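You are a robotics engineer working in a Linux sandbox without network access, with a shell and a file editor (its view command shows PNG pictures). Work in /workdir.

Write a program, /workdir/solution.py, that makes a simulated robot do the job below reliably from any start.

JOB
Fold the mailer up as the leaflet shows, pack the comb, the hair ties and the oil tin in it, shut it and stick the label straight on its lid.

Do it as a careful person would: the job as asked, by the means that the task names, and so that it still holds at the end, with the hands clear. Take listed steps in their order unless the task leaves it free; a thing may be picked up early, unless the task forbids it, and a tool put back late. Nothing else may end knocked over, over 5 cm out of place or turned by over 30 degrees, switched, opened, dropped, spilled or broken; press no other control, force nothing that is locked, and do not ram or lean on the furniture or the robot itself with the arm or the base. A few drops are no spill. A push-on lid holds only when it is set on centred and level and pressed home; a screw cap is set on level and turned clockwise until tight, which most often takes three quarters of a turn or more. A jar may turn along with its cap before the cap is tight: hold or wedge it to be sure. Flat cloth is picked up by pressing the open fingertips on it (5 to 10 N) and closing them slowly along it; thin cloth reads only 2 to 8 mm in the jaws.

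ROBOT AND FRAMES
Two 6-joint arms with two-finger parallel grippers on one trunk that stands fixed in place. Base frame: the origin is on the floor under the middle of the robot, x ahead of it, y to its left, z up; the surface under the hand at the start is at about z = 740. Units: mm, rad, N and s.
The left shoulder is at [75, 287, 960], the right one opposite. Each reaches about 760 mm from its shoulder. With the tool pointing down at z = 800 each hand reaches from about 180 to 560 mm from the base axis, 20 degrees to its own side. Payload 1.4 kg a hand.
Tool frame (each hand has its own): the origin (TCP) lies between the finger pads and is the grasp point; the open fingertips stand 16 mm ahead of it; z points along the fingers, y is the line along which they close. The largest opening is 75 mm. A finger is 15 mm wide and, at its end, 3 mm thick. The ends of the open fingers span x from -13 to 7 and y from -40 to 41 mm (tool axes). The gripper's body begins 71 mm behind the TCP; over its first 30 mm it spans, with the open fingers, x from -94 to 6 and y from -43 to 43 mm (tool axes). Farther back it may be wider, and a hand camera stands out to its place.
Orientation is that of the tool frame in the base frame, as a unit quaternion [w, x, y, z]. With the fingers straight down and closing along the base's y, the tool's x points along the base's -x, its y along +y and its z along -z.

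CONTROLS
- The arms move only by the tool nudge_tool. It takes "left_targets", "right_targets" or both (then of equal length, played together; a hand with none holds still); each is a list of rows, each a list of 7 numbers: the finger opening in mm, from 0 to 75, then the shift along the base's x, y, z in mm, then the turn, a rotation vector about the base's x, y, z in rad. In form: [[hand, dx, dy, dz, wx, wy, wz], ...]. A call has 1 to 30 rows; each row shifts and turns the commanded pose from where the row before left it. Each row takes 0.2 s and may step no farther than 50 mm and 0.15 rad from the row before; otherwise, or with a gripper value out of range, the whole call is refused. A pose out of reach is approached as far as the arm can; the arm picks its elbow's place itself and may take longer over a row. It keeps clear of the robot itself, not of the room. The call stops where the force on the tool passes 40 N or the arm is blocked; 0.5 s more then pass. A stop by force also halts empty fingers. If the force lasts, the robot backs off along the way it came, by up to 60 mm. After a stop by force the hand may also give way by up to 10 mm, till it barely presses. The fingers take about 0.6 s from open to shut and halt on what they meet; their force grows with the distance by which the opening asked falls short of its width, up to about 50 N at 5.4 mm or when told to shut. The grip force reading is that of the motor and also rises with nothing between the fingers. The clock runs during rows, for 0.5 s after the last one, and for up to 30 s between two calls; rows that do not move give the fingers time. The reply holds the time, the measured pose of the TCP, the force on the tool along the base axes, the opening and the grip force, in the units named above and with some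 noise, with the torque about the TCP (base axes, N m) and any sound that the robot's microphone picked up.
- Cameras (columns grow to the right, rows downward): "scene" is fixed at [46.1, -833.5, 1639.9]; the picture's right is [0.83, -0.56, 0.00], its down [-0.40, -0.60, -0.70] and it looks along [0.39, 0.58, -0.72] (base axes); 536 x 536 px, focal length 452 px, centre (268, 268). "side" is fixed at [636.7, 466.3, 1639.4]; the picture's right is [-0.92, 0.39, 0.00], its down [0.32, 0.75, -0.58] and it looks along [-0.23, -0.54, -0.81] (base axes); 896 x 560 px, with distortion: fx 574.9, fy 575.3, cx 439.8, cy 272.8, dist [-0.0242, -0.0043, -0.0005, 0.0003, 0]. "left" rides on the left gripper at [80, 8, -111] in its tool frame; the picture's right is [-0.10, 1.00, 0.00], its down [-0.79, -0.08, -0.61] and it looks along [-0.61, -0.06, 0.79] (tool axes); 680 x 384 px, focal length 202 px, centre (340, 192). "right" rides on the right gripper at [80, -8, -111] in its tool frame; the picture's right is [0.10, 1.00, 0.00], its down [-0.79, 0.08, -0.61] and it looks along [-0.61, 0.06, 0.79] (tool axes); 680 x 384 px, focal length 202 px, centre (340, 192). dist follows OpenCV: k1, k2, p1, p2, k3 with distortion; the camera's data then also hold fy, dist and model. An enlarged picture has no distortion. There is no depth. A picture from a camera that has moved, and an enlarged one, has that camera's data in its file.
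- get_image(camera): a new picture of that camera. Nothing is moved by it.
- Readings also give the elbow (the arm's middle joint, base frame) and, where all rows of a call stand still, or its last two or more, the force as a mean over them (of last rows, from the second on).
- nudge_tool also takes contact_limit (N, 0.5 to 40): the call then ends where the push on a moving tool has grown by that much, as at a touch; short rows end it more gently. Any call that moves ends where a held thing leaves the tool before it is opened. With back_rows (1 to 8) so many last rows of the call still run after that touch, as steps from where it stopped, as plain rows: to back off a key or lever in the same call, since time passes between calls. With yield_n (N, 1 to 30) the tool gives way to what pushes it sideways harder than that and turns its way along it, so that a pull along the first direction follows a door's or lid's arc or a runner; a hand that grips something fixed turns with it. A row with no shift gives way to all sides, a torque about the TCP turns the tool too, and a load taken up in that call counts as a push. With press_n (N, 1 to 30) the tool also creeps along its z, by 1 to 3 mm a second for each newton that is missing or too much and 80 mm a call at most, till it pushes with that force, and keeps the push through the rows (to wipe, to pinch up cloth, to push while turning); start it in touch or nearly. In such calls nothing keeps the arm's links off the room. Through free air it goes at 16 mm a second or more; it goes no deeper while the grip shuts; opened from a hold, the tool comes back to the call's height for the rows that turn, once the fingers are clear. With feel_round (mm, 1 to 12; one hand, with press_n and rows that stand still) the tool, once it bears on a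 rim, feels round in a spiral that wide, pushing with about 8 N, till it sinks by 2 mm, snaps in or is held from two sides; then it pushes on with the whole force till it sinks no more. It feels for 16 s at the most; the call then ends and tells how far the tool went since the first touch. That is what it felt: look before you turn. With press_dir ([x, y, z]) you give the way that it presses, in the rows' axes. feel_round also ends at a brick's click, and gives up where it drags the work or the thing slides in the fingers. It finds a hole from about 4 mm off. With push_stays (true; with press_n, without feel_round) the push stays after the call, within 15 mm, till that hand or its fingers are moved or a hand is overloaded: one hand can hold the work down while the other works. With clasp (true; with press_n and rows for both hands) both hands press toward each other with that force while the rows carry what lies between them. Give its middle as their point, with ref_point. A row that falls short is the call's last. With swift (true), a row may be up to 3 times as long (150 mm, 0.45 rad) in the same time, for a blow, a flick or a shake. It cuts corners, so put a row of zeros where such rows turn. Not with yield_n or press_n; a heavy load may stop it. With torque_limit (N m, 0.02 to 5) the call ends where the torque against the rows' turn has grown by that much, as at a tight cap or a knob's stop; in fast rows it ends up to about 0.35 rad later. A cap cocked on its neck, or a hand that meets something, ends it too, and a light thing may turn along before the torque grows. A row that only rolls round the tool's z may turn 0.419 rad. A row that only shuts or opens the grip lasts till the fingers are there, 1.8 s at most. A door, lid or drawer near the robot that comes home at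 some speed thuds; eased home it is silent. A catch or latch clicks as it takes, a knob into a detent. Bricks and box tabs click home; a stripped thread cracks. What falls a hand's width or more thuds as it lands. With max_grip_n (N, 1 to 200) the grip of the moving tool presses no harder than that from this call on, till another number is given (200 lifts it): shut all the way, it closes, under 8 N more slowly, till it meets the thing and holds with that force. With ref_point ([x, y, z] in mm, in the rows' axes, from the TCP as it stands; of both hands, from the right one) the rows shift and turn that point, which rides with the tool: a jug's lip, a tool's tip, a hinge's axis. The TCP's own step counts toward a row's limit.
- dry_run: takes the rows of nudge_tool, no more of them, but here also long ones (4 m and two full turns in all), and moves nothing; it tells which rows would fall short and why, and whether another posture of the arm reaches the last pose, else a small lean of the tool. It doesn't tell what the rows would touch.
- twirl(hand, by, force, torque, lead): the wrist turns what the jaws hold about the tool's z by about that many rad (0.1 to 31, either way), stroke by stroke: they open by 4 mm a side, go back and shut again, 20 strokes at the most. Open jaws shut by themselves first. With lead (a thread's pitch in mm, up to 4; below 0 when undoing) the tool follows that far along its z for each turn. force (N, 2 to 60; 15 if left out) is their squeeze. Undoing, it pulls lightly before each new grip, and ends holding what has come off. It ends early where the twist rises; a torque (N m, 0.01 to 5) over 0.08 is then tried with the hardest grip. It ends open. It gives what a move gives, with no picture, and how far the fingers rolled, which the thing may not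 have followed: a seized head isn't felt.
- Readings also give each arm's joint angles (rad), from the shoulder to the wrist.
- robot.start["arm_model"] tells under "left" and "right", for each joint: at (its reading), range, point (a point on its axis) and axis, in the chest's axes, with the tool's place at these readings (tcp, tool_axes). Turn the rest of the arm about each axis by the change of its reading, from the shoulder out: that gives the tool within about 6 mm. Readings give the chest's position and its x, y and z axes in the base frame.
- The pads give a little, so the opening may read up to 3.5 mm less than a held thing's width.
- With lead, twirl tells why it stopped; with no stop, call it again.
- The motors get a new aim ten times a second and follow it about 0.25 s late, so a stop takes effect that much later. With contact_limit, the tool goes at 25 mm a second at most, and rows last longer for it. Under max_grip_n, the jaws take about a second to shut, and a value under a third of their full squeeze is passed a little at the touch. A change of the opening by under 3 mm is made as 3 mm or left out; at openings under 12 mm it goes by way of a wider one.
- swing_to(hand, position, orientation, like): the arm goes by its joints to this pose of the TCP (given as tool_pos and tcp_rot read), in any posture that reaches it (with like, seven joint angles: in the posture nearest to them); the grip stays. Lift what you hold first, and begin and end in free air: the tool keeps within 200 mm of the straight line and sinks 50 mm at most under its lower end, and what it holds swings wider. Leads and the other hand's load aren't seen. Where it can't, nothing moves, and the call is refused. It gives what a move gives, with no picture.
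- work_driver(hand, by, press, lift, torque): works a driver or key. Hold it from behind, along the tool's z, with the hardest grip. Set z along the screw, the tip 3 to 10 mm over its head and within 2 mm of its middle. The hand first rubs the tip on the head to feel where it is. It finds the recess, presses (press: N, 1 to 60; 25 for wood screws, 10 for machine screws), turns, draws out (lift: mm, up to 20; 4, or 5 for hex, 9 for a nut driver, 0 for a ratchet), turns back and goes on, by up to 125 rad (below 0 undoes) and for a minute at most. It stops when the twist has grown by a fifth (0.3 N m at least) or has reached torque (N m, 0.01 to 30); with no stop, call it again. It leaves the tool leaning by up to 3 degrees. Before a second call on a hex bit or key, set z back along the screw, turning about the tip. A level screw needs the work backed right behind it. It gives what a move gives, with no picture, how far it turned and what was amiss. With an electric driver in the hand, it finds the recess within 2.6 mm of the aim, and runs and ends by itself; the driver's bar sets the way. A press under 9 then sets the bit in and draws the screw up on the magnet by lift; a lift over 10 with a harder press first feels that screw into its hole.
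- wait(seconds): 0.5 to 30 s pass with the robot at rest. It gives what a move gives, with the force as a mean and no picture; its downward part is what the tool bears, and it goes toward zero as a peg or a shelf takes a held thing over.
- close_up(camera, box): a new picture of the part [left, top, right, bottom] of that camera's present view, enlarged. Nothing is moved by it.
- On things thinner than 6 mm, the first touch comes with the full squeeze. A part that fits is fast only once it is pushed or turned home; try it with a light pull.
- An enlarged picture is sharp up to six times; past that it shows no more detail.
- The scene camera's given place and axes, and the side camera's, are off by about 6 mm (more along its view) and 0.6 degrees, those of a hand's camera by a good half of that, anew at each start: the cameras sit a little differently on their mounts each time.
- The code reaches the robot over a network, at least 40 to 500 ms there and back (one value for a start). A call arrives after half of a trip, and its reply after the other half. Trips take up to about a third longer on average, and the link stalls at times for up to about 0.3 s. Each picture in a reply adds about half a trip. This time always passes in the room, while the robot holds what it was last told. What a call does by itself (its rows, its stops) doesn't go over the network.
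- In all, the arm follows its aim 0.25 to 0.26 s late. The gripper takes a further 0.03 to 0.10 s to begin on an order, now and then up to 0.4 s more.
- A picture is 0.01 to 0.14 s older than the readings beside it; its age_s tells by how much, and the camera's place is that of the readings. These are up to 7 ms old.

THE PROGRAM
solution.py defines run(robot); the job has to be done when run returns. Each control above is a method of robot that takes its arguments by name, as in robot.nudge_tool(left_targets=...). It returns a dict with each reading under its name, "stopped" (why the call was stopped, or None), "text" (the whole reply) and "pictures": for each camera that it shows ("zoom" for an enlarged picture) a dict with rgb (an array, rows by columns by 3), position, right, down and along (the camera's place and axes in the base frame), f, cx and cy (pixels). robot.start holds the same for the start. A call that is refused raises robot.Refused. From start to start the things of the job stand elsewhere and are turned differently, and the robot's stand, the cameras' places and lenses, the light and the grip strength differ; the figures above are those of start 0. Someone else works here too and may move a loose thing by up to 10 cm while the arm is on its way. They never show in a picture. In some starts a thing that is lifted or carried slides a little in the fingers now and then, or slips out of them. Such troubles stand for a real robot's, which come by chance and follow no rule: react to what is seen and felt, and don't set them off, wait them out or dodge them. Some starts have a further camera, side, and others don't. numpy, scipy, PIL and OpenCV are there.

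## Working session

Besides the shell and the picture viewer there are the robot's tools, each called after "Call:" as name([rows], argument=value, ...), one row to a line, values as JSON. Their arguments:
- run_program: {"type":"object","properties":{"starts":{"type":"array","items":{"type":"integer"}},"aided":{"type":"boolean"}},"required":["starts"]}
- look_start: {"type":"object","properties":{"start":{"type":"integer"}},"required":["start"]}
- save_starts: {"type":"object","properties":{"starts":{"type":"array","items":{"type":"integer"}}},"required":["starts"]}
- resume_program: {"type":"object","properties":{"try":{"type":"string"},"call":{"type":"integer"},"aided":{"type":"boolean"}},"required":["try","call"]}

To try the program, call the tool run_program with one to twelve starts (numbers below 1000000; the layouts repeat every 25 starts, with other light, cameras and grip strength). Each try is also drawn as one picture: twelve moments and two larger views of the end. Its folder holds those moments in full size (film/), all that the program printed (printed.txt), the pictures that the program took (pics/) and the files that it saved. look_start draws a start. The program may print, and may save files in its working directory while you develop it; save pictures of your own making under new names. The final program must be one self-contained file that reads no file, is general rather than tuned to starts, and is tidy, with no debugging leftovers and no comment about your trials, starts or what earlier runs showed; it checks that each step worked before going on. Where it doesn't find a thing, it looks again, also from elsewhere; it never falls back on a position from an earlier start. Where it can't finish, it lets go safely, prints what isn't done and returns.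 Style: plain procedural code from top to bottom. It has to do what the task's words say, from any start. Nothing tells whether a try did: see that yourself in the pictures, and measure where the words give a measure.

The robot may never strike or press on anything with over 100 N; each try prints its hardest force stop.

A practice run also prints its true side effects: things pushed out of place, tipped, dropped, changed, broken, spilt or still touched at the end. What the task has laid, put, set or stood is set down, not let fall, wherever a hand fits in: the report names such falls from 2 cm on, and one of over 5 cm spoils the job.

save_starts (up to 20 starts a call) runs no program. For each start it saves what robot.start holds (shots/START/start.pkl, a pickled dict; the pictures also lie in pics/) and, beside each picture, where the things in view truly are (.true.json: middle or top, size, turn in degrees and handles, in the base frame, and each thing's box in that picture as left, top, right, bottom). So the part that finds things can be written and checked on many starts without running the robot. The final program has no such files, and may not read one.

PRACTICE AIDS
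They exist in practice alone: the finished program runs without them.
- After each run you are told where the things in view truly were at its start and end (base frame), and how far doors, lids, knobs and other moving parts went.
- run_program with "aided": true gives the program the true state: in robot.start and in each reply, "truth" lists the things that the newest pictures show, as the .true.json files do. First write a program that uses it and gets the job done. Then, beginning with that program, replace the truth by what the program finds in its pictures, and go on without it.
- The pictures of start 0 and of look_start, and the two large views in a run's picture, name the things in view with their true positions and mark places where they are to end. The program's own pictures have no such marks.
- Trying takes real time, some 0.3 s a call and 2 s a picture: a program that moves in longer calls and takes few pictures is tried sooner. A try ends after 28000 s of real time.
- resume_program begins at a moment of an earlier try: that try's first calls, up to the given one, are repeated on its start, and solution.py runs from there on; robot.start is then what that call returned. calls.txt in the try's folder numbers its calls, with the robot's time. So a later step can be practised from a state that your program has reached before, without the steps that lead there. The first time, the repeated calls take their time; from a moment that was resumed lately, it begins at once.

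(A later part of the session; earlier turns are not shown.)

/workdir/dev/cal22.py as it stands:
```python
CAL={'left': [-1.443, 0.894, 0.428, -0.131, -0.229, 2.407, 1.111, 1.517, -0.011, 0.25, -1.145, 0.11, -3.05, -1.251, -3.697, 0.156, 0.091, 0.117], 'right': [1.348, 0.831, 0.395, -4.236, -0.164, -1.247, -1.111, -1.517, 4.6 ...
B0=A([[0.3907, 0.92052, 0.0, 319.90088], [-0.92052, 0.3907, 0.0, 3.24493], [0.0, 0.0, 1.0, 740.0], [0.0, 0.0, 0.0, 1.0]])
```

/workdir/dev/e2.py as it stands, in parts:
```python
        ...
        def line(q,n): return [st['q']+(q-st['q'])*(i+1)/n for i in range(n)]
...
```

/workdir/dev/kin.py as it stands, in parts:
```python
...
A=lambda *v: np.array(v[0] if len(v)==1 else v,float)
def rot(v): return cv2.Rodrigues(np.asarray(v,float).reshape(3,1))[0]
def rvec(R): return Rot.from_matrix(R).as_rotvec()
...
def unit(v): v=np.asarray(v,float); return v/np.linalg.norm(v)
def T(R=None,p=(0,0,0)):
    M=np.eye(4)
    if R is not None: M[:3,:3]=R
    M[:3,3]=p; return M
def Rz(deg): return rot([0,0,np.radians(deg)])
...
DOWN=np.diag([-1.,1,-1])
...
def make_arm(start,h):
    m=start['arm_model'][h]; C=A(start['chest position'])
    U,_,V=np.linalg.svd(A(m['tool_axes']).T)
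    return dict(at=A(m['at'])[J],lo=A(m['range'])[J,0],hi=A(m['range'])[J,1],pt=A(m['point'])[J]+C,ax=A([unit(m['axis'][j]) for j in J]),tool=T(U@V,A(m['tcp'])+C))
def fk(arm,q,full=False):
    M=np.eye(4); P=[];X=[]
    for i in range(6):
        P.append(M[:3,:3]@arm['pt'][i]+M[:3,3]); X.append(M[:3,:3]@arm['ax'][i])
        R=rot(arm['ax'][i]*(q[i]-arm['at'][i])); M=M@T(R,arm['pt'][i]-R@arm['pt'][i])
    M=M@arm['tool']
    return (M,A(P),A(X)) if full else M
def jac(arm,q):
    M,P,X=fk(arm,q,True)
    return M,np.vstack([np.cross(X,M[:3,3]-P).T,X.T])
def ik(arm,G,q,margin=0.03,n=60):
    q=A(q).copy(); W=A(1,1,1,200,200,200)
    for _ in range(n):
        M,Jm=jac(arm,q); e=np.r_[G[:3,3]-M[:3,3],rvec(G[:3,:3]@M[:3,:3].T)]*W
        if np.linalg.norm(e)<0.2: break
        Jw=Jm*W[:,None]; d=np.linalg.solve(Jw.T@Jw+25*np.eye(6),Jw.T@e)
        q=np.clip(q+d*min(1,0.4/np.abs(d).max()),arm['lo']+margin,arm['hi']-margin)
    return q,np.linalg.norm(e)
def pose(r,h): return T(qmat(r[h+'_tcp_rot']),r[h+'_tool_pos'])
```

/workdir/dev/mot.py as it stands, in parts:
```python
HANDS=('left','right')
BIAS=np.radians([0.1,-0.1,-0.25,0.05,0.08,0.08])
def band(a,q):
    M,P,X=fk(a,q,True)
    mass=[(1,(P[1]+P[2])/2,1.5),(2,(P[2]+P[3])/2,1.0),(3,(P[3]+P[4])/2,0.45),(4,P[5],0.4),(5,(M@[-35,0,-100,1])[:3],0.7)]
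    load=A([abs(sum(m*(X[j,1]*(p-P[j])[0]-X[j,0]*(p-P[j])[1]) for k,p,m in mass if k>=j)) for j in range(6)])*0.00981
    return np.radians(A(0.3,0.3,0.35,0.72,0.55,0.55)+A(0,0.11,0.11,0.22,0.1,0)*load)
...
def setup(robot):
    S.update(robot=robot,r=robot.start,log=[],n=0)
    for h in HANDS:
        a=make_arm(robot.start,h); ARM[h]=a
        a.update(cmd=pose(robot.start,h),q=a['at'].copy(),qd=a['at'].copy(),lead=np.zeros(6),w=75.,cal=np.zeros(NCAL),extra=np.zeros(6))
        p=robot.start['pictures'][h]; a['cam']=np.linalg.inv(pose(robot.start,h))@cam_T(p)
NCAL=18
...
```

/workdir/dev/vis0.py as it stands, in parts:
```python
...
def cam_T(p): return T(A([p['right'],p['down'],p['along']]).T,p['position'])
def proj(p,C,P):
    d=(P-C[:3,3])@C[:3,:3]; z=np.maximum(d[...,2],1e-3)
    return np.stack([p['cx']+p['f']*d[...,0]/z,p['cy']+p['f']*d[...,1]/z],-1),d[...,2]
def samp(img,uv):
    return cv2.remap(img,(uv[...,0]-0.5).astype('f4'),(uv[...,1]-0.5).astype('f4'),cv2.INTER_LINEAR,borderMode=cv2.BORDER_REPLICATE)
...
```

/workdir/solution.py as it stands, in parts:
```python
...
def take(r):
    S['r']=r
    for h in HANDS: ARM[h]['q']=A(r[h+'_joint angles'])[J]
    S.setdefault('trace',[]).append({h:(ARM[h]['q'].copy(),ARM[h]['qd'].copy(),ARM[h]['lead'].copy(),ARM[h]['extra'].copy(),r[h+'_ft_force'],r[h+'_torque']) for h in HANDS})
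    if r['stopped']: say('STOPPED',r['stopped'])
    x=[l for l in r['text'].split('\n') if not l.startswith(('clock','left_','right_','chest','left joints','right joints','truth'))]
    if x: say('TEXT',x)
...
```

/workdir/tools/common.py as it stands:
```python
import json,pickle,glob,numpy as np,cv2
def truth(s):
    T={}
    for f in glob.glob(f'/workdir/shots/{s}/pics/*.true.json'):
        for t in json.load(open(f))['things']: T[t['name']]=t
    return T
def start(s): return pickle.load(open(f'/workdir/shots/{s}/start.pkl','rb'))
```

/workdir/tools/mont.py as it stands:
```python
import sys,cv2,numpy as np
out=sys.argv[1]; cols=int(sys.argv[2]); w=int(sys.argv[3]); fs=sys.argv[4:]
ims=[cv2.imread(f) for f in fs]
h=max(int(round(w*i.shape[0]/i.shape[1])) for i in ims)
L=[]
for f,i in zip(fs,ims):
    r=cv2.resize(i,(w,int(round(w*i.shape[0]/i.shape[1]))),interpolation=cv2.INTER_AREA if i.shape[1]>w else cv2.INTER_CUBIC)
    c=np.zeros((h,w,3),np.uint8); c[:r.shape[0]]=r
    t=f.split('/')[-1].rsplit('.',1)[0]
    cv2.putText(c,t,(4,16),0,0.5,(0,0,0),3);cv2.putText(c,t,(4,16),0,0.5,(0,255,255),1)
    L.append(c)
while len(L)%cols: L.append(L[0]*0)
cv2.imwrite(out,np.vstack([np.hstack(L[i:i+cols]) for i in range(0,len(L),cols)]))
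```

View /workdir/view/a.png

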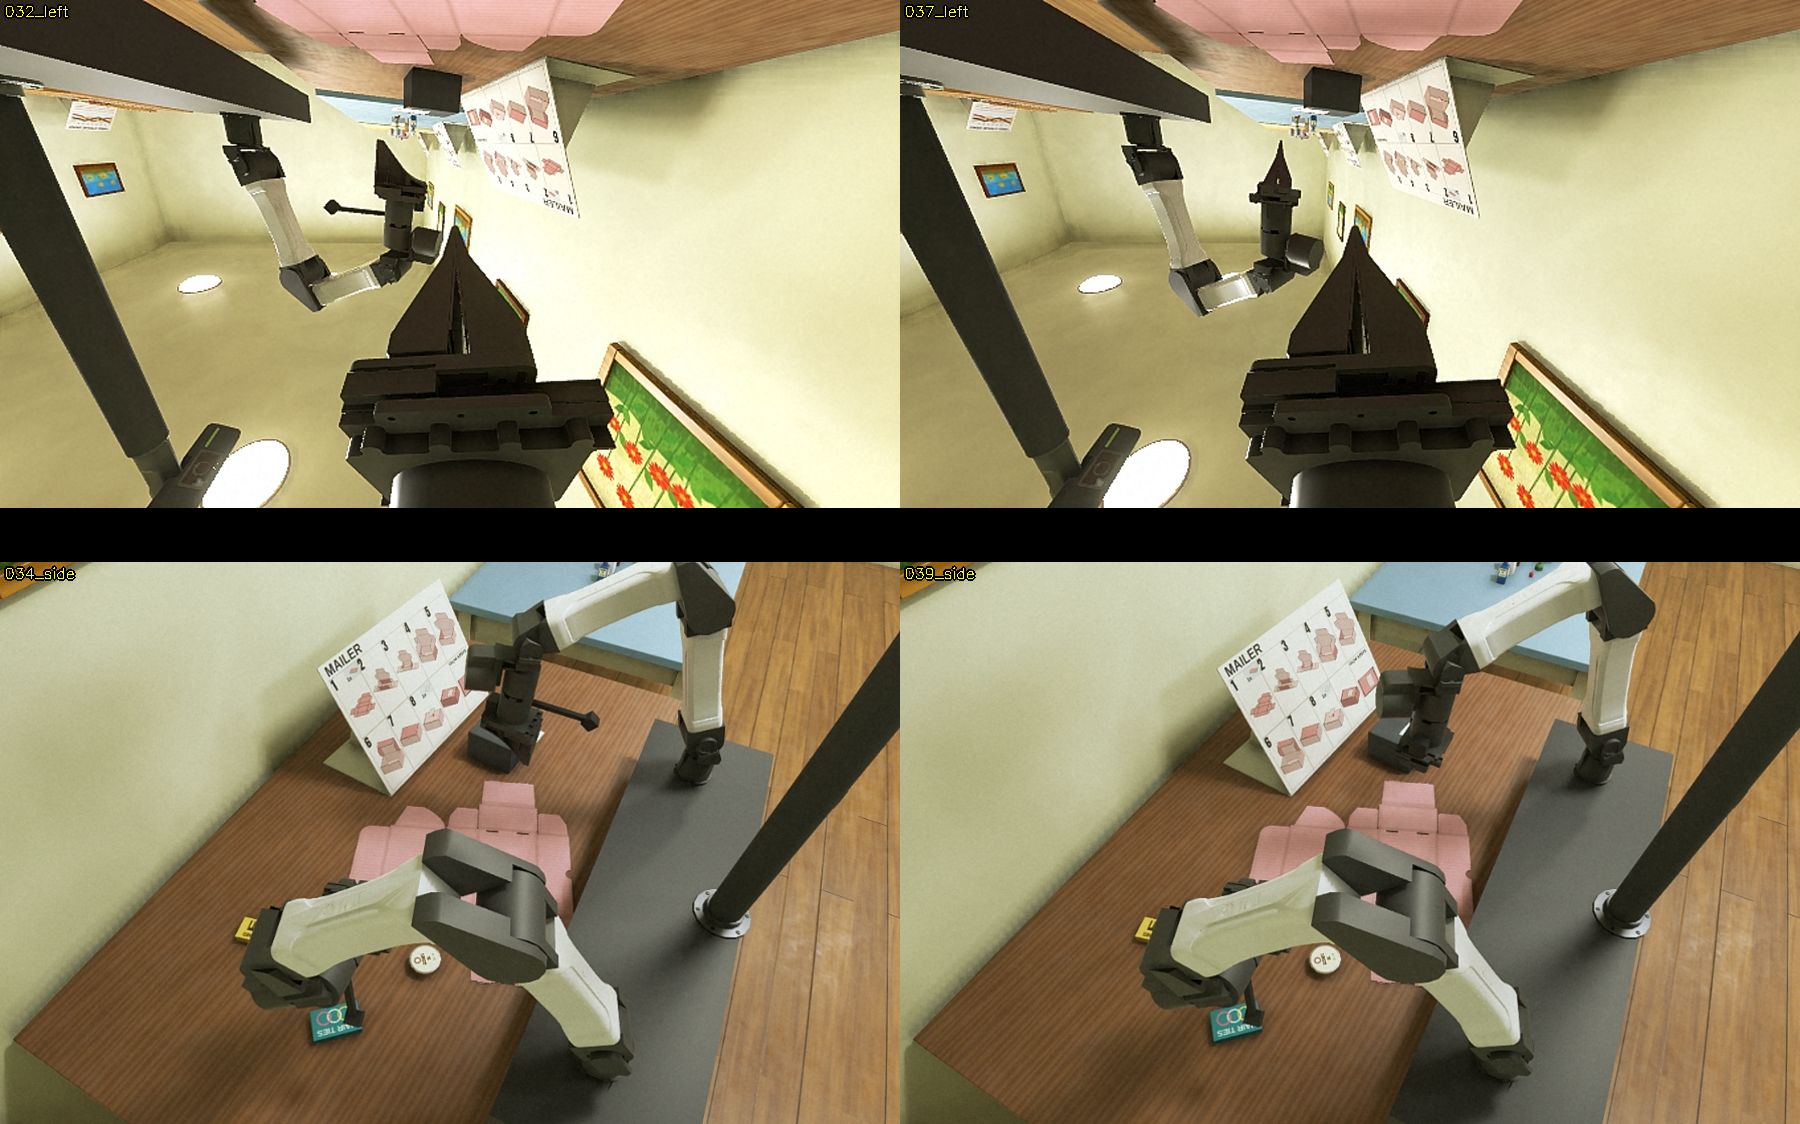

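```bash
cd /workdir
cat > dev/box.py <<'E'
EAR=A([(95,62),(146,62),(150.5,67),(150.5,106),(127,120),(95,122)])
def quad(x0,x1,y0,y1): return A([(x0,y0),(x1,y0),(x1,y1),(x0,y1)])
PANELS={'base':(None,(0,0),(1,0),quad(-98.3,98.3,-59,59)),
 'front':('base',(0,-59),(0,-1),quad(-95,95,-124,-59)),
 'back':('base',(0,59),(0,1),quad(-95,95,59,124)),
 'lid':('back',(0,124),(0,1),quad(-87.2,87.2,124,238.6)),
 'flap':('lid',(0,238.6),(0,1),A([(83.2,238.6),(83.2,275),(76,292),(63,297),(-63,297),(-76,292),(-83.2,275),(-83.2,238.6)]))}
for s in (1,-1):
    PANELS['front ear',s]=('front',(95*s,0),(s,0),EAR*(s,-1))
    PANELS['back ear',s]=('back',(95*s,0),(s,0),EAR*(s,1))
    PANELS['outer',s]=('base',(98.3*s,0),(s,0),quad(98.3*s,163.3*s,-60.5,60.5))
    PANELS['top',s]=(('outer',s),(163.3*s,0),(s,0),quad(163.3*s,170.2*s,-58,58))
    PANELS['inner',s]=(('top',s),(170.2*s,0),(s,0),A([(170.2,-58),(234.5,-53),(234.5,53),(170.2,58)])*(s,1))
    PANELS['wing',s]=('lid',(87.2*s,0),(s,0),A([(87.2,126),(105,130),(119,139),(134,157),(144,174),(144,212),(87.2,231)])*(s,1))
def panel_frame(name,bends):
    parent,at,out,_=PANELS[name]
    if parent is None: return np.eye(4)
    R=rot(A(out[1],-out[0],0)*np.radians(bends.get(name,0))); o=A(*at,1.5)
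    return panel_frame(parent,bends)@T(R,o-R@o)
def on(name,bends,x,y,z=1.5): return (panel_frame(name,bends)@[x,y,z,1])[:3]
E
cat > tools/geo.py <<'E'
import sys; sys.path.insert(0,'/workdir/tools')
from common import *
for f in ('kin','vis0','box'): exec(open(f'/workdir/dev/{f}.py').read())
np.set_printoptions(suppress=True,linewidth=200,precision=0)
ST=start(22); ARMS={h:make_arm(ST,h) for h in('left','right')}
def hand_pts(w,h):
    P=[]
    for d in (0,6,11,18,25,33,42,50,58,64):
        t=np.interp(d,[0,11,25,42,64],[2.5,4,8,17,31]); x0=np.interp(d,[0,45,55,66],[-5,-43,-58,-94])
        for s in(1,-1):
            for x in np.linspace(x0,6,2+int((6-x0)/15)):
                for y in (0,t): P.append((x,s*min(w/2+y,max(43,w/2+8)),16-d,0,d))
    for x in np.linspace(-94,6,6):
        for y in np.linspace(-45,45,5):
            for z in(-52,-85): P.append((x,y,z,0,16-z))
    for z in range(-95,-190,-18): P.append((-44,0,z,31,16-z))
    for x in range(-10,70,12): P.append((x,0,-115,6,130))
    P.append((82,8 if h=='left' else -8,-116,19,130))
    return A(P)
def arm_pts(h,q,w):
    M,P,X=fk(ARMS[h],q,True); H=hand_pts(w,h); out=[np.c_[H[:,:3]@M[:3,:3].T+M[:3,3],H[:,3:]]]
    c=(M@[-44,0,-166.6,1])[:3]; u=X[4]*np.sign(X[4]@(P[4]-c))
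    L=[(*(c+u*k),34,200) for k in(45,62)]+[(*(P[3]+(c+u*40-P[3])*k),34,250) for k in(0,.4)]
    L+=[(*(P[2]+(P[3]-P[2])*k),32,300) for k in np.linspace(0,1,8)]+[(*(P[1]+(P[2]-P[1])*k),36,400) for k in np.linspace(.3,1,6)]
    return np.vstack(out+[A(L)])
GRID={}
for n,(_,_,_,poly) in PANELS.items():
    m=np.ones((1000,1000),np.uint8); cv2.fillPoly(m,[np.int32(np.round(poly+500))],0); GRID[n]=cv2.distanceTransform(m,cv2.DIST_L2,5)
def d_box(P,B,bends,dmin=15,skip=()):
    P=P[P[:,4]>=dmin]; best=(999,None,0)
    for n in PANELS:
        if n in skip: continue
        M=B@panel_frame(n,bends); L=(P[:,:3]-M[:3,3])@M[:3,:3]; i=np.clip(np.int32(np.round(L[:,:2]+500)),0,999)
        d=np.hypot(GRID[n][i[:,1],i[:,0]],L[:,2]-1.5)-1.5-P[:,3]; k=d.argmin()
        if d[k]<best[0]: best=(round(float(d[k])),n,int(P[k,4]))
    return best
def d_plat(P):
    P=P[P[:,4]<400]; e=np.maximum(np.c_[P[:,0]-157,P[:,2]-845],0); return (np.linalg.norm(e,axis=1)-P[:,3]).min()
def d_arms(P,Q): return (np.linalg.norm(P[:,None,:3]-Q[None,:,:3],axis=2)-P[:,None,3]-Q[None,:,3]).min()
def solve(h,G,q=None):
    a=ARMS[h]; s=1 if h=='right' else -1; best=None
    seeds=[q] if q is not None else []
    seeds+=[A(0.7,0.7,1.3,0.8,1.57,j6) for j6 in(0.7,-1.5,1.9)]
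    for q0 in seeds:
        q1,e=ik(a,G,q0,0.0)
        if best is None or e<best[1]: best=(q1,e)
        if e<1: break
    q1,e=best; m=np.degrees(np.minimum(q1-a['lo'],a['hi']-q1))
    return q1,e,m
def tool(z,x):
    z=unit(z); x=unit(A(x)-z*(z@A(x))); return A([x,np.cross(z,x),z]).T
def tip(R,p,at=(0,0,16)): return T(R,A(p)-R@A(at))
def station(x,y,yaw=-90): return T(Rz(yaw),(x,y,740))
def check(h,G,w,B,bends,other=None,q=None,dmin=15,skip=()):
    q,e,m=solve(h,B@G,q); P=arm_pts(h,q,w); Q=P[P[:,4]>=dmin]
    return dict(q=q,e=round(e),jm=round(m.min()),j=int(m.argmin())+1,box=d_box(P,B,bends,dmin,skip),tab=round((Q[:,2]-Q[:,3]).min()-740),plat=round(d_plat(P)),arm=round(d_arms(P,other)) if other is not None else 999,P=P)
def show(r): return 'q=%s e=%d jm=%d(j%d) box=%s tab=%d plat=%d arm=%d'%(np.degrees(r['q']),r['e'],r['jm'],r['j'],r['box'],r['tab'],r['plat'],r['arm'])
def draw(B,bends,Ps,eye=(900,-500,1200),size=500,f=900,at=None):
    at=B[:3,3]+[0,0,70] if at is None else A(at); z=unit(at-A(eye)); x=unit(np.cross(z,[0,0,1])); C=T(A([x,np.cross(z,x),z]).T,eye); p=dict(cx=size/2,cy=size/2,f=f)
    im=np.full((size,size,3),255,np.uint8); items=[]
    for n,(_,_,_,poly) in PANELS.items():
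        M=B@panel_frame(n,bends); uv,d=proj(p,C,np.c_[poly,np.full(len(poly),1.5)]@M[:3,:3].T+M[:3,3]); cv2.polylines(im,[np.int32(uv)],True,(150,60,230),1,cv2.LINE_AA)
    for P,c in zip(Ps,((200,80,0),(0,130,0),(0,0,0))):
        uv,d=proj(p,C,P[:,:3])
        for u,dd,r in zip(uv,d,P[:,3]): cv2.circle(im,tuple(map(int,u)),max(1,int(r*f/max(dd,50))),c,1,cv2.LINE_AA)
    return im
E
python3 - <<'E'
import sys; sys.path.insert(0,'tools')
from geo import *
L=pickle.load(open('runs/020_start22/log.pkl','rb')); ims=[]
for k in (0,3):
    l=L[k]; p=l['p']; q=A(l['r']['right_joint angles'])[J]; P=arm_pts('right',q,0); uv,d=proj(p,cam_T(p),P[:,:3])
    im=cv2.resize(np.clip(p['rgb'][...,::-1].astype(float)**0.6*9,0,255).astype('u1'),None,fx=5,fy=5,interpolation=cv2.INTER_CUBIC)
    for u,dd,r in zip(uv,d,P[:,3]): cv2.circle(im,tuple(map(int,u*5)),max(1,int(5*r*p['f']/dd)),(0,0,255),1)
    ims.append(im[450:1250,950:1800])
cv2.imwrite('view/a.png',np.hstack(ims))
E
```

```text
(no output)
```

View /workdir/view/a.png

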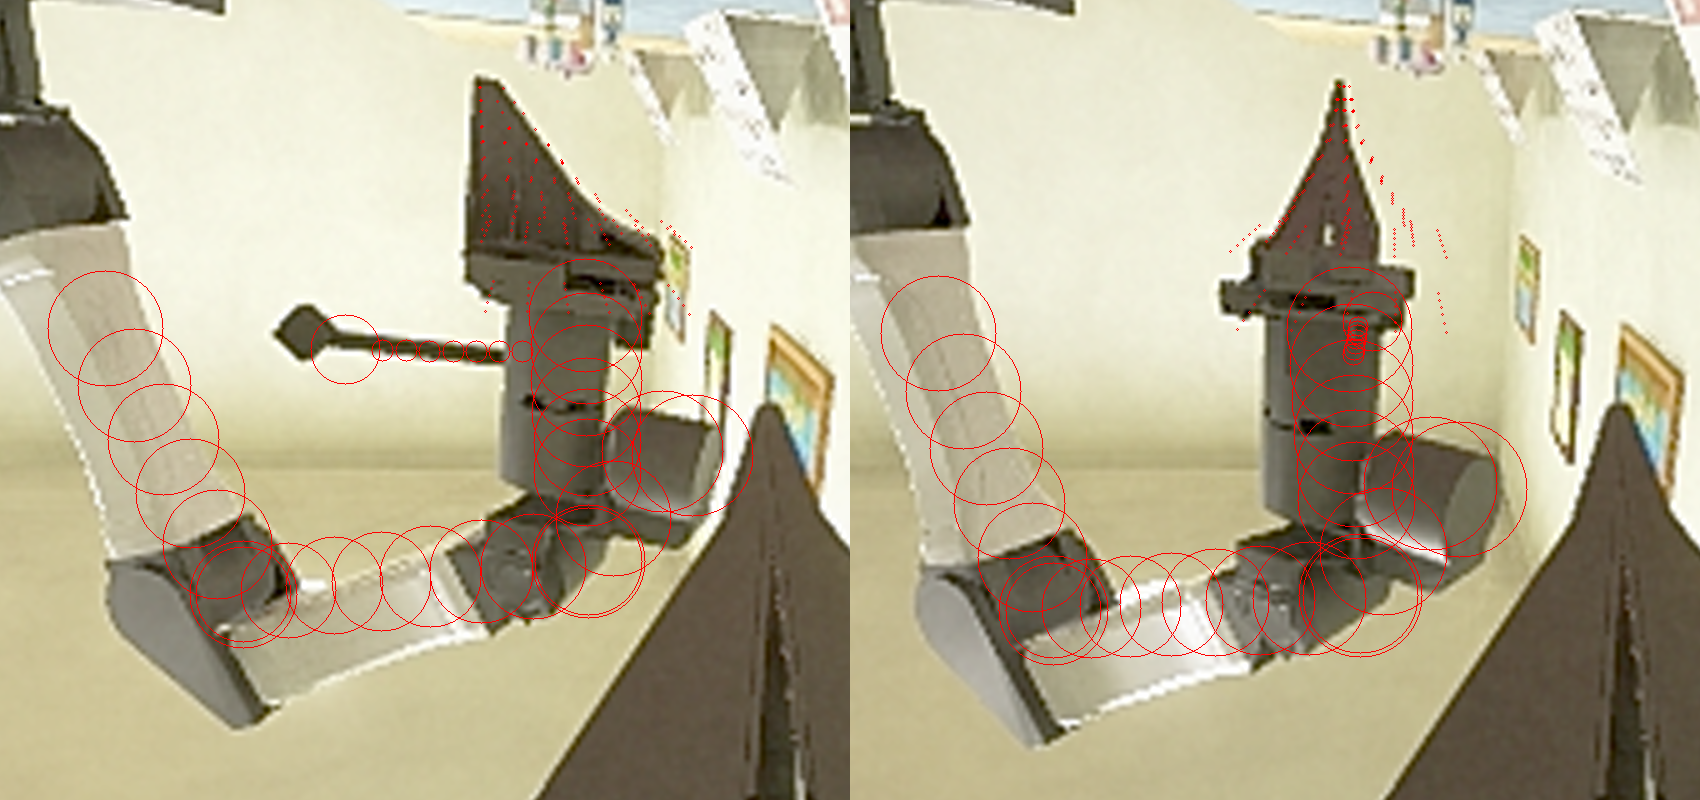

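```bash
cd /workdir; cat > tools/top.py <<'E'
import sys; sys.path.insert(0,'tools')
from geo import *
k=0.2; xs=1100-np.arange(int(1200*k))/k; ys=950-np.arange(int(1900*k))/k
G=np.stack(np.broadcast_arrays(xs[:,None],ys[None,:],740.),-1); ims=[]
for s in range(25):
    st=start(s); im=np.zeros(G.shape,'u1'); have=np.zeros(G.shape[:2])
    for c in('left','right','scene','side'):
        p=st['pictures'][c]; uv,d=proj(p,cam_T(p),G); H,W=p['rgb'].shape[:2]; ok=(d>10)&(uv[...,0]>0)&(uv[...,0]<W)&(uv[...,1]>0)&(uv[...,1]<H)
        v=samp(p['rgb'],uv); f=v.astype(float); wood=(f[...,0]>1.35*f[...,2]+5)
        sc=ok*(1+wood*1.0); m=(sc>=have)&ok; im[m]=v[m]; have[m]=sc[m]
    im=im[...,::-1].copy()
    for y in(-600,0,600): cv2.line(im,(int((950-y)*k),0),(int((950-y)*k),300),(255,255,0))
    for x in(150,800): cv2.line(im,(0,int((1100-x)*k)),(400,int((1100-x)*k)),(255,255,0))
    cv2.putText(im,str(s),(5,20),0,.6,(255,255,255),2); ims.append(im)
cv2.imwrite('view/a.png',np.vstack([np.hstack(ims[i:i+5]) for i in range(0,25,5)]))
E
python3 tools/top.py
```

```text
(no output)
```

View /workdir/view/a.png

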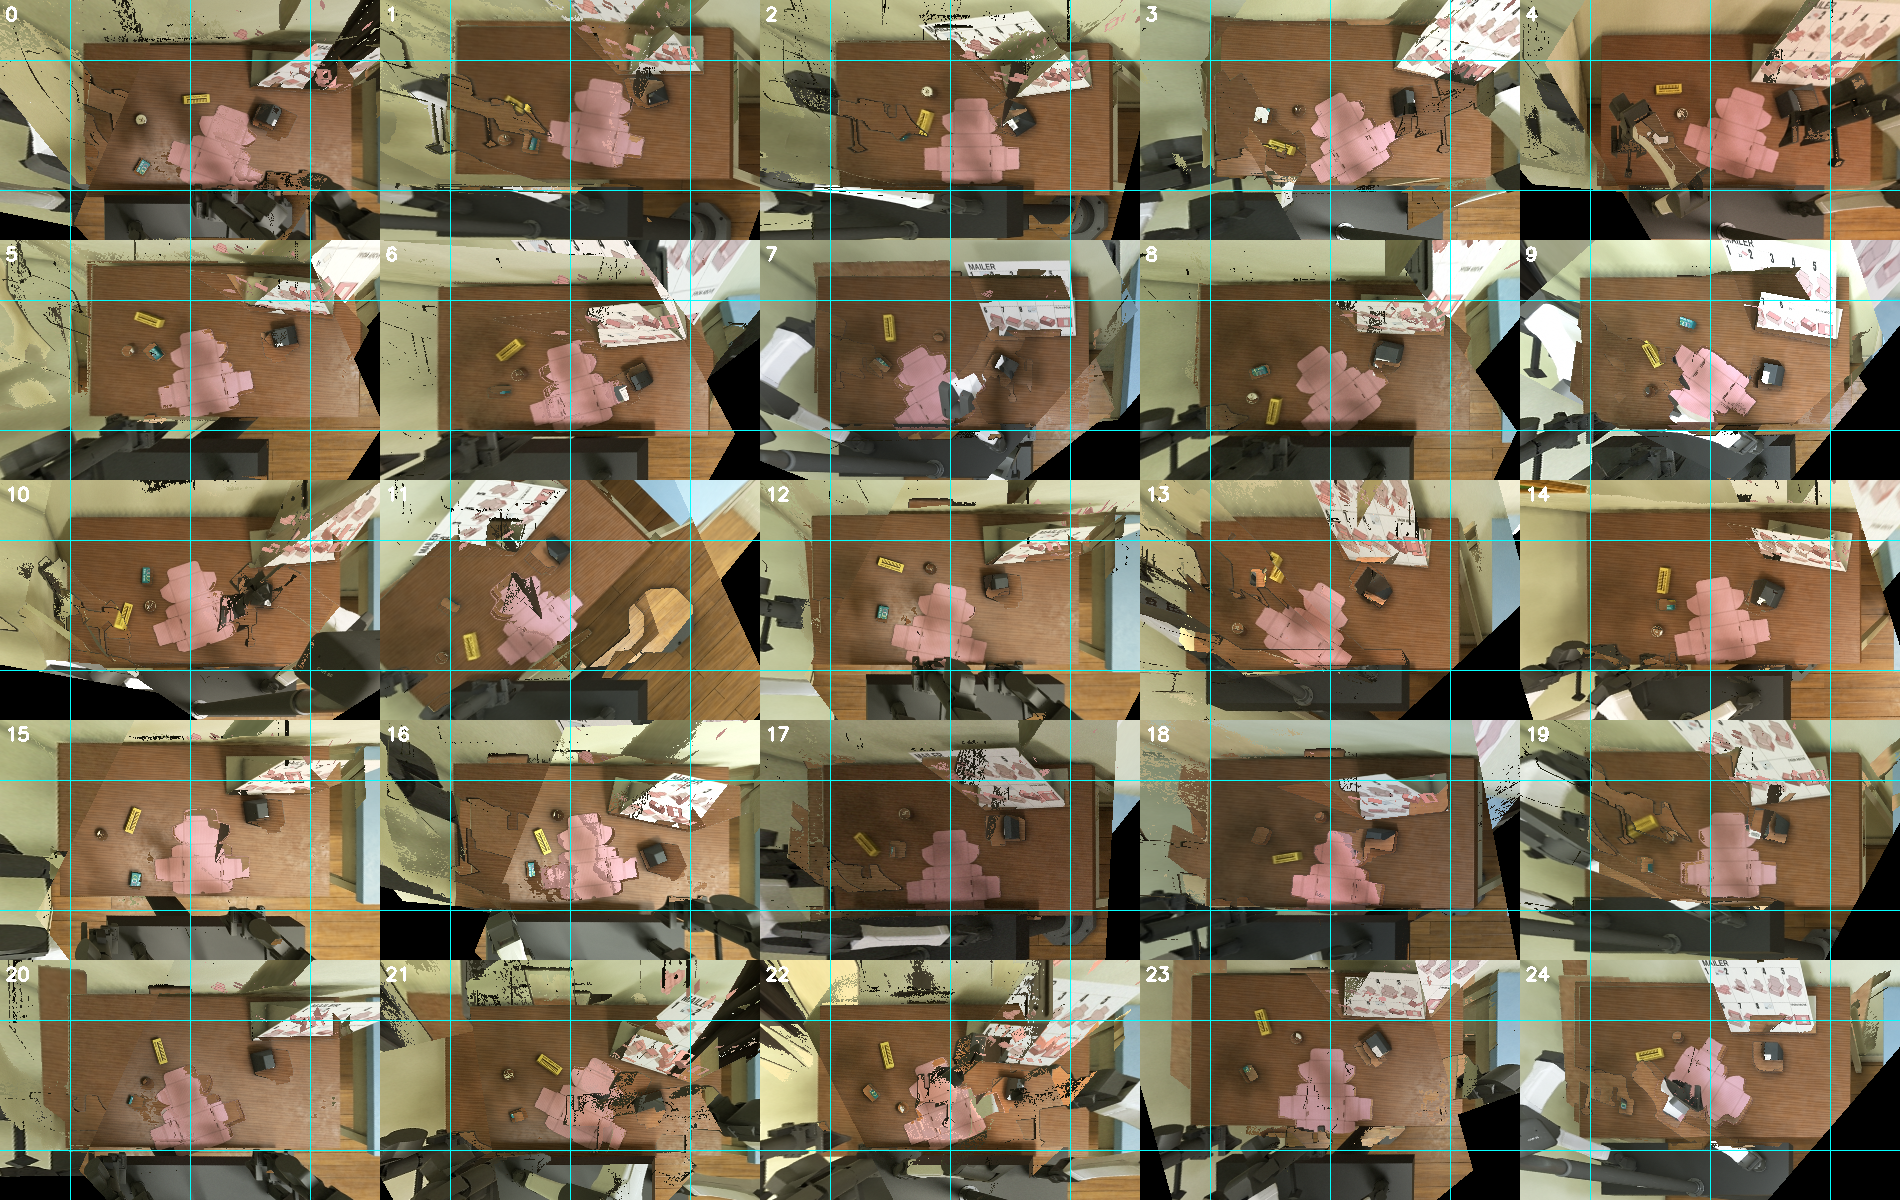

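```bash
cd /workdir
cat > tools/reach.py <<'E'
from geo import *
h='left'; a=ARMS[h]
print('tip xy | max tilt by azimuth the tool points to (0=+x, -90=right)'); AZ=(0,-30,-60,-75,-90,-105,-120,-135,-150,180,135,90); print('          ',*['%4d'%z for z in AZ])
for p in ((280,160),(350,160),(420,160),(500,160),(280,60),(350,60),(420,60),(500,60),(300,-40),(400,-40),(300,300),(420,300),(520,300)):
    row=[]
    for az in AZ:
        ok=[]
        for t in range(0,90,10):
            z=A(np.sin(np.radians(t))*np.cos(np.radians(az)),np.sin(np.radians(t))*np.sin(np.radians(az)),-np.cos(np.radians(t)))
            g=False
            for roll in(90,-90):
                x=Rz(az+roll)@A(1,0,0); q,e,m=solve(h,tip(tool(z,x),(*p,770)))
                if e<1 and m.min()>4: g=True; break
            if g: ok.append(t)
        row.append('   -' if not ok else '%4d'%max(ok) if min(ok)==0 else ' %d-%d'%(min(ok)//10,max(ok)//10))
    print('%-10s'%str(p),*row)
E
cd tools; time python3 reach.py
```

```text
tip xy | max tilt by azimuth the tool points to (0=+x, -90=right)
              0  -30  -60  -75  -90 -105 -120 -135 -150  180  135   90
(280, 160)   70   30   70   80   80   80   80   70   60   50   40   60
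(350, 160)   60   50   70   80   80   80   60   50   50   30   30   40
(420, 160)   60   60   80   80   80   70   50   30   30   20   20   40
(500, 160)   70   70   80   80   80   40   20   10   10   10   10   10
(280, 60)    80   60   50   70   80   80   80   70   50   40   30   40
(350, 60)    80   60   60   70   80   80   70   50   40   30   20   30
(420, 60)    80   60   70   80   80   80   50   30   20   20   10   20
(500, 60)    80   70   80  1-8  1-8  2-5    -    -    -   10    0    -
(300, -40)   80   70   60   70   80   80   80   70   40   20   20   20
(400, -40)   80   70   70   80   80   80   70   20    0    0    0    0
(300, 300)   30   70   80   80   80   70   60   50   50   40   50   80
(420, 300)   50   70   80   80   60   50   40   40   30   20   40   60
(520, 300)   60   80   80   70   40   20   10   10   10   10   10   40
real	0m44.451s
user	0m44.517s
sys	0m0.072s
```

```bash
cd /workdir; cat > tools/kp.py <<'E'
from geo import *
exec(open('/workdir/dev/mot.py').read()); np.set_printoptions(precision=2)
X=[];Y=[]
for r in ('016','017','018','019'):
    tr=pickle.load(open(glob.glob(f'/workdir/runs/{r}_*/trace.pkl')[0],'rb'))
    for t in tr:
        for h in HANDS:
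            q,qd,lead,ex,F,M=t[h]; a=ARMS[h]
            if np.abs(q-qd).max()>0.2: continue
            _,Jm=jac(a,q); tau=Jm[:3].T@A(F)/1000+Jm[3:].T@A(M)
            X.append(q-(qd+lead*band(a,qd)+BIAS+ex)); Y.append(tau)
X=A(X);Y=A(Y)
for j in range(6):
    c=np.polyfit(X[:,j],Y[:,j],1); print(j+1,c,np.std(Y[:,j]-np.polyval(c,X[:,j])),np.std(Y[:,j]))
E
cd tools; python3 kp.py
```

```text
1 [72.99  0.05] 0.33809478612553945 0.5227989243877722
2 [60.54 -0.44] 1.4368658594726407 2.952217413289195
3 [41.37 -0.2 ] 0.6909437572574367 1.0033081226164016
4 [4.96 0.24] 0.5683997923849924 0.5973310294855015
5 [10.29 -0.03] 0.11771291971420705 0.1777676406387726
6 [5.91 0.03] 0.06807260672720564 0.08670685420659686
```

```bash
cd /workdir; python3 -V; pip list 2>/dev/null | awk '{printf "%s ",$1}'; echo; cat runs/020_start22/calls.txt | head -5; python3 - <<'E'
import pickle
L=pickle.load(open('runs/019_start22/log.pkl','rb')); print(L[0]['p'].keys(), L[0]['p']['rgb'].shape)
E
```

```text
Python 3.13.15

1 2.5 s nudge_tool
2 4.8 s nudge_tool
3 5.0 s dry_run
4 6.3 s nudge_tool
5 6.5 s dry_runTraceback (most recent call last):
  File "<stdin>", line 2, in <module>
IndexError: list index out of range
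```

```bash
cd /workdir; cp dev/mot.py dev/mot_old.py; cat > dev/mot.py <<'E'
HANDS=('left','right')
SIDE={'left':-1,'right':1}
OTHER={'left':'right','right':'left'}
TABLE=740.
TIP=A(0,0,16)
BIAS=np.radians([0.1,-0.1,-0.25,0.05,0.08,0.08])
PLAY=np.radians([0.14,0.07,0.05,0.05,0.12,0.05])
STIFF=A(80,80,80,10,10,10)*1000
ARM={}; S={}
def band(a,q):
    """Joint friction, as the angle by which each joint trails its command."""
    M,P,X=fk(a,q,True)
    mass=[(1,(P[1]+P[2])/2,1.5),(2,(P[2]+P[3])/2,1.0),(3,(P[3]+P[4])/2,0.45),(4,P[5],0.4),(5,(M@[-35,0,-100,1])[:3],0.7)]
    load=A([abs(sum(m*(X[j,1]*(p-P[j])[0]-X[j,0]*(p-P[j])[1]) for k,p,m in mass if k>=j)) for j in range(6)])*0.00981
    return np.radians(A(0.3,0.3,0.35,0.72,0.55,0.55)+A(0,0.11,0.11,0.22,0.1,0)*load)
def setup(robot):
    S.update(robot=robot,r=robot.start,sounds=[])
    for h in HANDS:
        a=ARM[h]=make_arm(robot.start,h); G=pose(robot.start,h)
        a.update(cmd=G,q=a['at'].copy(),qd=a['at'].copy(),lead=np.zeros(6),extra=np.zeros(6),w=75.,sent=75.,push=np.zeros(3),cal=np.zeros(18))
        a['cam']=np.linalg.inv(G)@cam_T(robot.start['pictures'][h])
def true_fk(h,q,cal=None):
    a=ARM[h]; c=a['cal'] if cal is None else cal; R=rot(np.radians(c[9:12])); o=a['pt'][0]
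    return T(R,o-R@o+c[6:9])@fk(a,q+np.radians(c[:6]))
def true_ik(h,G,q):
    a=ARM[h]; c=a['cal']; R=rot(np.radians(c[9:12])); o=a['pt'][0]; dq=np.radians(c[:6])
    q,e=ik(a,np.linalg.inv(T(R,o-R@o+c[6:9]))@G,q+dq,dq)
    return q-dq,e
def mount(h,cal=None):
    c=ARM[h]['cal'] if cal is None else cal
    return ARM[h]['cam']@T(rot(np.radians(c[15:18])),c[12:15])
def here(h): return true_fk(h,ARM[h]['q'])
def aim(h): return true_fk(h,ARM[h]['qd'])
def pt(M,p): return np.asarray(p,float)@M[:3,:3].T+M[:3,3]
def mix(Ma,Mb,t,pivot=TIP):
    R=rot(rvec(Mb[:3,:3]@Ma[:3,:3].T)*t)@Ma[:3,:3]
    return T(R,pt(Ma,pivot)*(1-t)+pt(Mb,pivot)*t-R@pivot)
def gap(Ma,Mb): return np.linalg.norm(Ma[:3,3]-Mb[:3,3]),np.linalg.norm(rvec(Mb[:3,:3]@Ma[:3,:3].T))
def take(r):
    S['r']=r
    for h in HANDS: ARM[h]['q']=A(r[h+'_joint angles'])[J]
    note(r) #dbg
def play(tracks,rest=2,**limits):
    """Sends joint tracks (hand -> list of joints, opening, push) as rows, allowing for friction and load."""
    rows={h:[] for h in tracks}
    for i in range(max(map(len,tracks.values()))+rest):
        steps={}
        for h,track in tracks.items():
            a=ARM[h]; q,a['w'],a['push']=track[min(i,len(track)-1)]
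            a['extra']*=np.exp(-np.abs(q-a['qd'])/0.03)
            b=band(a,q); a['lead']=np.clip(a['lead']+8*(q-a['qd'])/b,-1,1); a['qd']=q
            M,P,X=fk(a,q,True); give=np.cross(X,pt(M,TIP)-P)@a['push']/STIFF
            G=fk(a,q+a['lead']*b+BIAS+a['extra']+give); c=a['cmd']; a['cmd']=G
            steps[h]=np.r_[G[:3,3]-c[:3,3],rvec(G[:3,:3]@c[:3,:3].T)]
            if abs(a['w']-a['sent'])>=3 or i>=len(track)-1: a['sent']=a['w']
        k=int(max(max(np.linalg.norm(s[:3])/49,np.linalg.norm(s[3:])/0.147) for s in steps.values()))+1
        for h,s in steps.items(): rows[h]+=[[float(ARM[h]['sent']),*map(float,s/k)]]*k
    for i in range(0,len(rows[h]),30):
        take(S['robot'].nudge_tool(**{h+'_targets':v[i:i+30] for h,v in rows.items()},**limits))
def way(G,w=None,push=(0,0,0),pivot=TIP):
    """A waypoint: tool pose, opening, force to bear with, and the tool point that travels straight."""
    return dict(G=G,w=w,push=A(push),pivot=A(pivot))
def move(speed=30,rest=2,limits={},**paths):
    """Moves the hands through their waypoints, at so many mm a row."""
    paths={h:[way(aim(h),ARM[h]['w'],ARM[h]['push'])]+(p if isinstance(p,list) else [p]) for h,p in paths.items()}
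    tracks={h:[] for h in paths}; count=max(map(len,paths.values()))
    for p in paths.values(): p+=[p[-1]]*(count-len(p))
    for i in range(count-1):
        n=1
        for p in paths.values():
            a,b=p[i],p[i+1]; b=p[i+1]=dict(b,w=a['w'] if b['w'] is None else b['w'])
            far=np.linalg.norm(pt(a['G'],b['pivot'])-pt(b['G'],b['pivot']))
            n=max(n,int(np.ceil(max(far/speed,gap(a['G'],b['G'])[1]/min(0.12,speed*0.008),np.linalg.norm(a['push']-b['push'])/4))))
        for h,p in paths.items():
            a,b=p[i],p[i+1]
            for t in np.arange(1,n+1)/n:
                q,e=true_ik(h,mix(a['G'],b['G'],t,b['pivot']),tracks[h][-1][0] if tracks[h] else ARM[h]['qd'])
                tracks[h].append((q,a['w']+(b['w']-a['w'])*t,a['push']+(b['push']-a['push'])*t))
            if e>2: say('IK short',h,e,b['G'][:3,3],np.degrees(q)) #dbg
    play(tracks,rest,**limits)
def solve(h,G):
    """Joint angles for a pose, elbow up, and what is left of the miss."""
    best=None
    for seed in [ARM[h]['qd']]+[A(0.7,0.7,1.3,0.8,1.57,roll) for roll in (0.7,-1.5,1.9)]:
        q,e=true_ik(h,G,seed)
        if best is None or e<best[1]: best=q,e
        if e<1: break
    return best
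def swing(rest=1,**goals):
    """Goes joint by joint to a waypoint in free air."""
    ends={h:solve(h,g['G']) for h,g in goals.items()}; n=1
    for h,(q,e) in ends.items():
        if e>2: say('IK short',h,e,goals[h]['G'][:3,3],np.degrees(q)) #dbg
        n=max(n,int(np.ceil(max((np.abs(q-ARM[h]['qd'])/A(.08,.08,.1,.13,.13,.14)).max(),gap(aim(h),goals[h]['G'])[0]/40))))
    play({h:[(ARM[h]['qd']+(q-ARM[h]['qd'])*t,ARM[h]['w'] if goals[h]['w'] is None else goals[h]['w'],np.zeros(3)) for t in np.arange(1,n+1)/n] for h,(q,e) in ends.items()},rest)
def grip(h,w,force=200,rest=4):
    a=ARM[h]; play({h:[(a['qd'],w,a['push'])]},rest,max_grip_n=force)
    return S['r'][h+'_width']
def trim(*hands,tol=1.2,tries=3):
    """Works off what friction has left between the hands and their aims."""
    for _ in range(tries):
        off=[h for h in hands if gap(here(h),aim(h))[0]>tol]
        if not off: return
        for h in off:
            a=ARM[h]; e=a['qd']-a['q']; big=np.abs(e)>np.radians([0.08,0.1,0.1,0.2,0.25,0.4])
            a['extra']=np.where(big,np.where(e*a['lead']>0,a['extra']+0.8*e,0),a['extra']); a['lead']=np.where(big,np.sign(e),a['lead'])
        play({h:[(ARM[h]['qd'],ARM[h]['w'],ARM[h]['push'])] for h in off},2)
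def tool(z,x):
    z=unit(z); x=unit(A(x)-z*(z@A(x))); return A([x,np.cross(z,x),z]).T
def lean(azimuth,tilt):
    """The direction that points to this azimuth, so many degrees off straight down."""
    a,t=np.radians([azimuth,tilt]); return A(np.cos(a)*np.sin(t),np.sin(a)*np.sin(t),-np.cos(t))
def toward(azimuth): return lean(azimuth,90)
def hand(F,p,z,x,w=0,finger=None,push=(0,0,0)):
    """A waypoint in frame F, which may be mirrored: fingertips at p, pointing along z, camera toward x.
    With finger, the fingertip that lies toward that direction goes to p."""
    R=tool(F[:3,:3]@A(z),F[:3,:3]@A(x)); pivot=TIP
    if finger is not None: pivot=A(0,np.sign(R[:,1]@F[:3,:3]@A(finger))*w/2,16)
    return way(T(R,pt(F,p)-R@pivot),w,F[:3,:3]@A(push),pivot)
def shifted(wp,by,**changes): return dict(wp,G=T(None,by)@wp['G'],**{'push':np.zeros(3),**changes})
def rise(by,speed=25,*hands):
    move(speed,0,**{h:way(T(None,(0,0,by))@aim(h)) for h in hands})
WORLD=T(None,(0,0,TABLE))
def mirror(B,s): return B@np.diag([s,1,1,1.])
E
python3 - <<'E'
s=open('/workdir/dev/kin.py').read()
s=s.replace("def ik(arm,G,q,margin=0.03,n=60):","def ik(arm,G,q,offset=0,margin=0.03,n=40):").replace("arm['lo']+margin,arm['hi']-margin","arm['lo']+offset+margin,arm['hi']+offset-margin")
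open('/workdir/dev/kin.py','w').write(s)
s=open('/workdir/tools/geo.py').read().replace("ik(a,G,q0,0.0)","ik(a,G,q0,0,0.0)")
open('/workdir/tools/geo.py','w').write(s)
E
cat > dev/dbg.py <<'E'
np.set_printoptions(suppress=True,linewidth=200,precision=1)
LOG=[]; TRACE=[]; TRUTH={}
def say(*a):
    with open('out.txt','a') as f: print('%d/%.0f'%(S.get('calls',0),S['r']['clock']),*[np.round(x,1) if isinstance(x,(np.ndarray,float)) else x for x in a],file=f)
def note(r):
    S['calls']=S.get('calls',0)+1
    for t in r.get('truth') or []: TRUTH[t['name']]=dict(t,at=S['calls'])
    if r.get('stopped'): say('STOPPED',r['stopped'])
    x=[l for l in r['text'].split('\n') if not l.startswith(('clock','left_','right_','chest','left joints','right joints','truth'))]
    if x and 'left_width' in r: say('TEXT',x)
def short(n): return ''.join(w[0] for w in n.split()[1:]) if n!='mailer lid' else 'lid'
def angles(): return ' '.join('%s%s%.0f'%(short(n),'=' if t['at']==S['calls'] else '~',t['now']) for n,t in sorted(TRUTH.items()) if 'now' in t and abs(t['now'])>1)
def truthB():
    t=TRUTH['mailer']; return S['off']@T(Rz(t['yaw']),(*t['centre'][:2],740))
def rep(tag,h,finger=None):
    I=np.linalg.inv(S['B']); p=TIP; t=I@truthB() if 'mailer' in TRUTH else np.eye(4)
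    say(tag,h[0],'tip',pt(I@here(h),p),'err',pt(I@here(h),p)-pt(I@aim(h),p),'F',I[:3,:3]@A(S['r'][h+'_ft_force']),'w',S['r'][h+'_width'],'B',A(t[0,3],t[1,3],np.degrees(np.arctan2(t[1,0],t[0,0]))).round(),TRUTH.get('mailer',{}).get('centre',[0,0,0])[2],angles())
def shot(cam,box=None,tag=''):
    r=S['robot'].close_up(camera=cam,box=[int(v) for v in box]) if box is not None else S['robot'].get_image(camera=cam)
    note(r); p=r['pictures']['zoom' if box is not None else cam]
    LOG.append(dict(cam=cam,tag=tag,p=p,r={k:v for k,v in S['r'].items() if k.startswith(('left_','right_','clock'))},truth=r.get('truth'),lead={h:ARM[h]['lead'].copy() for h in HANDS}))
    return p
def zoom(cam,P,rad,tag=''):
    p=S['pics'][cam]; u,z=proj(p,cam_T(p),A(P)); r=rad*p['f']/z; H,Wd=p['rgb'].shape[:2]
    return shot(cam,[max(0,u[0]-r),max(0,u[1]-r),min(Wd,u[0]+r),min(H,u[1]+r)],tag)
def both(tag=''):
    for c in ('scene','side'): zoom(c,pt(S['B'],(0,0,60)),260,tag)
def mark(name):
    say('MARK',name)
    st={k:v for k,v in S.items() if k not in('robot','r','pics')}
    pics={c:dict(p,rgb=np.zeros(p['rgb'].shape[:2]+(0,))) for c,p in S['pics'].items()}
    pickle.dump((ARM,st,TRUTH,pics),open('mark_%s.pkl'%name,'wb'))
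def resume(robot,blob):
    import base64
    arm,st,tr,pics=pickle.loads(base64.b64decode(blob)); ARM.update(arm); S.update(st,robot=robot,r=robot.start,pics=pics); TRUTH.update(tr)
def dump(): pickle.dump(LOG,open('log.pkl','wb'))
def begin22(robot):
    setup(robot); S['pics']=robot.start['pictures']; S['calls']=-1; note(robot.start); S['B']=B0
    for h in HANDS: ARM[h]['cal']=A(CAL[h])
    S['off']=np.eye(4); S['off']=B0@np.linalg.inv(truthB())
E
cat > tools/blob.py <<'E'
import sys,base64,glob
d=glob.glob(f'/workdir/runs/{int(sys.argv[1]):03d}_*')[0]
open('/workdir/dev/blob.py','w').write('BLOB=%r\n'%base64.b64encode(open(f'{d}/mark_{sys.argv[2]}.pkl','rb').read()).decode())
print(d,[l for l in open(d+'/out.txt') if 'MARK '+sys.argv[2] in l])
E
cat > tools/mk.sh <<'E'
cd /workdir; cat dev/kin.py dev/vis0.py dev/box.py dev/mot.py dev/cal22.py dev/dbg.py "$@" > solution.py; python3 -m py_compile solution.py
E
cat > tools/out.sh <<'E'
cd /workdir; d=$(ls -d runs/* | tail -1); echo $d; cut -c1-${1:-230} $d/out.txt | sed 's/  */ /g; s/\[ /[/g'; ls $d/pics/*zoom.png >/dev/null 2>&1 && python3 tools/mont.py view/a.png ${2:-4} ${3:-420} $d/pics/*zoom.png
E
cat > dev/e8.py <<'E'
REST={'left':way(T(Rz(-20)@DOWN,(300,330,960))),'right':way(T(Rz(20)@DOWN,(280,-300,960)))}
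def tpose(n):
    t=TRUTH[n]; return S['off']@T(Rz(t['yaw']),(*t['centre'][:2],740))
def carry(n,width,to,tilt,yaw):
    h='left'; F=tpose(n); az=0 if F[0,0]>0 else 180
    if n=='oil tin': F=T(Rz(-10),F[:3,3]); az=0
    g=hand(F,(0,0,3),lean(az,tilt),toward(az+180),75)
    swing(left=shifted(g,(0,0,90))); move(12,3,left=g); grip(h,0,15,6); rep('got',h)
    rise(70,20,h); p=hand(T(Rz(yaw),(*to,740)),(0,0,4),lean(0,tilt),toward(180),0)
    move(left=shifted(p,(0,0,70))); move(10,2,left=p); grip(h,75); rise(90,25,h)
def slide(B1,pl,pr):
    B=S['B']
    def at(B,p,h,z,F): s=SIDE[h]; return hand(WORLD,pt(B,(*p,z))-(0,0,TABLE),lean(90*s,15),toward(180+60*s),0,push=F)
    P=dict(left=pl,right=pr)
    swing(**{h:at(B,P[h],h,60,(0,0,0)) for h in HANDS})
    move(12,1,**{h:[at(B,P[h],h,4,(0,0,0)),at(B,P[h],h,2,(0,0,-8))] for h in HANDS})
    move(10,3,**{h:[at(mix(B,B1,t,np.zeros(3)),P[h],h,2,(0,0,-8)) for t in np.linspace(0.2,1,5)] for h in HANDS})
    S['B']=B1
    for h in HANDS: rep('slid',h)
    move(15,0,**{h:[at(B1,P[h],h,3,(0,0,0)),at(B1,P[h],h,80,(0,0,0))] for h in HANDS})
    S['B']=truthB(); say(S['B'][:3,3],TRUTH['mailer']['yaw'])
def run(robot):
    begin22(robot)
    swing(right=REST['right'])
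    carry('hair ties',48,(300,520),0,30); carry('oil tin',52,(220,450),0,30); carry('comb',40,(430,500),30,20)
    slide(T(Rz(-50),(345,70,740)),(-110,20),(110,-20))
    swing(**REST); both(); mark('A')
    dump()
E
sh tools/mk.sh dev/e8.py
```

```text
(no output)
```

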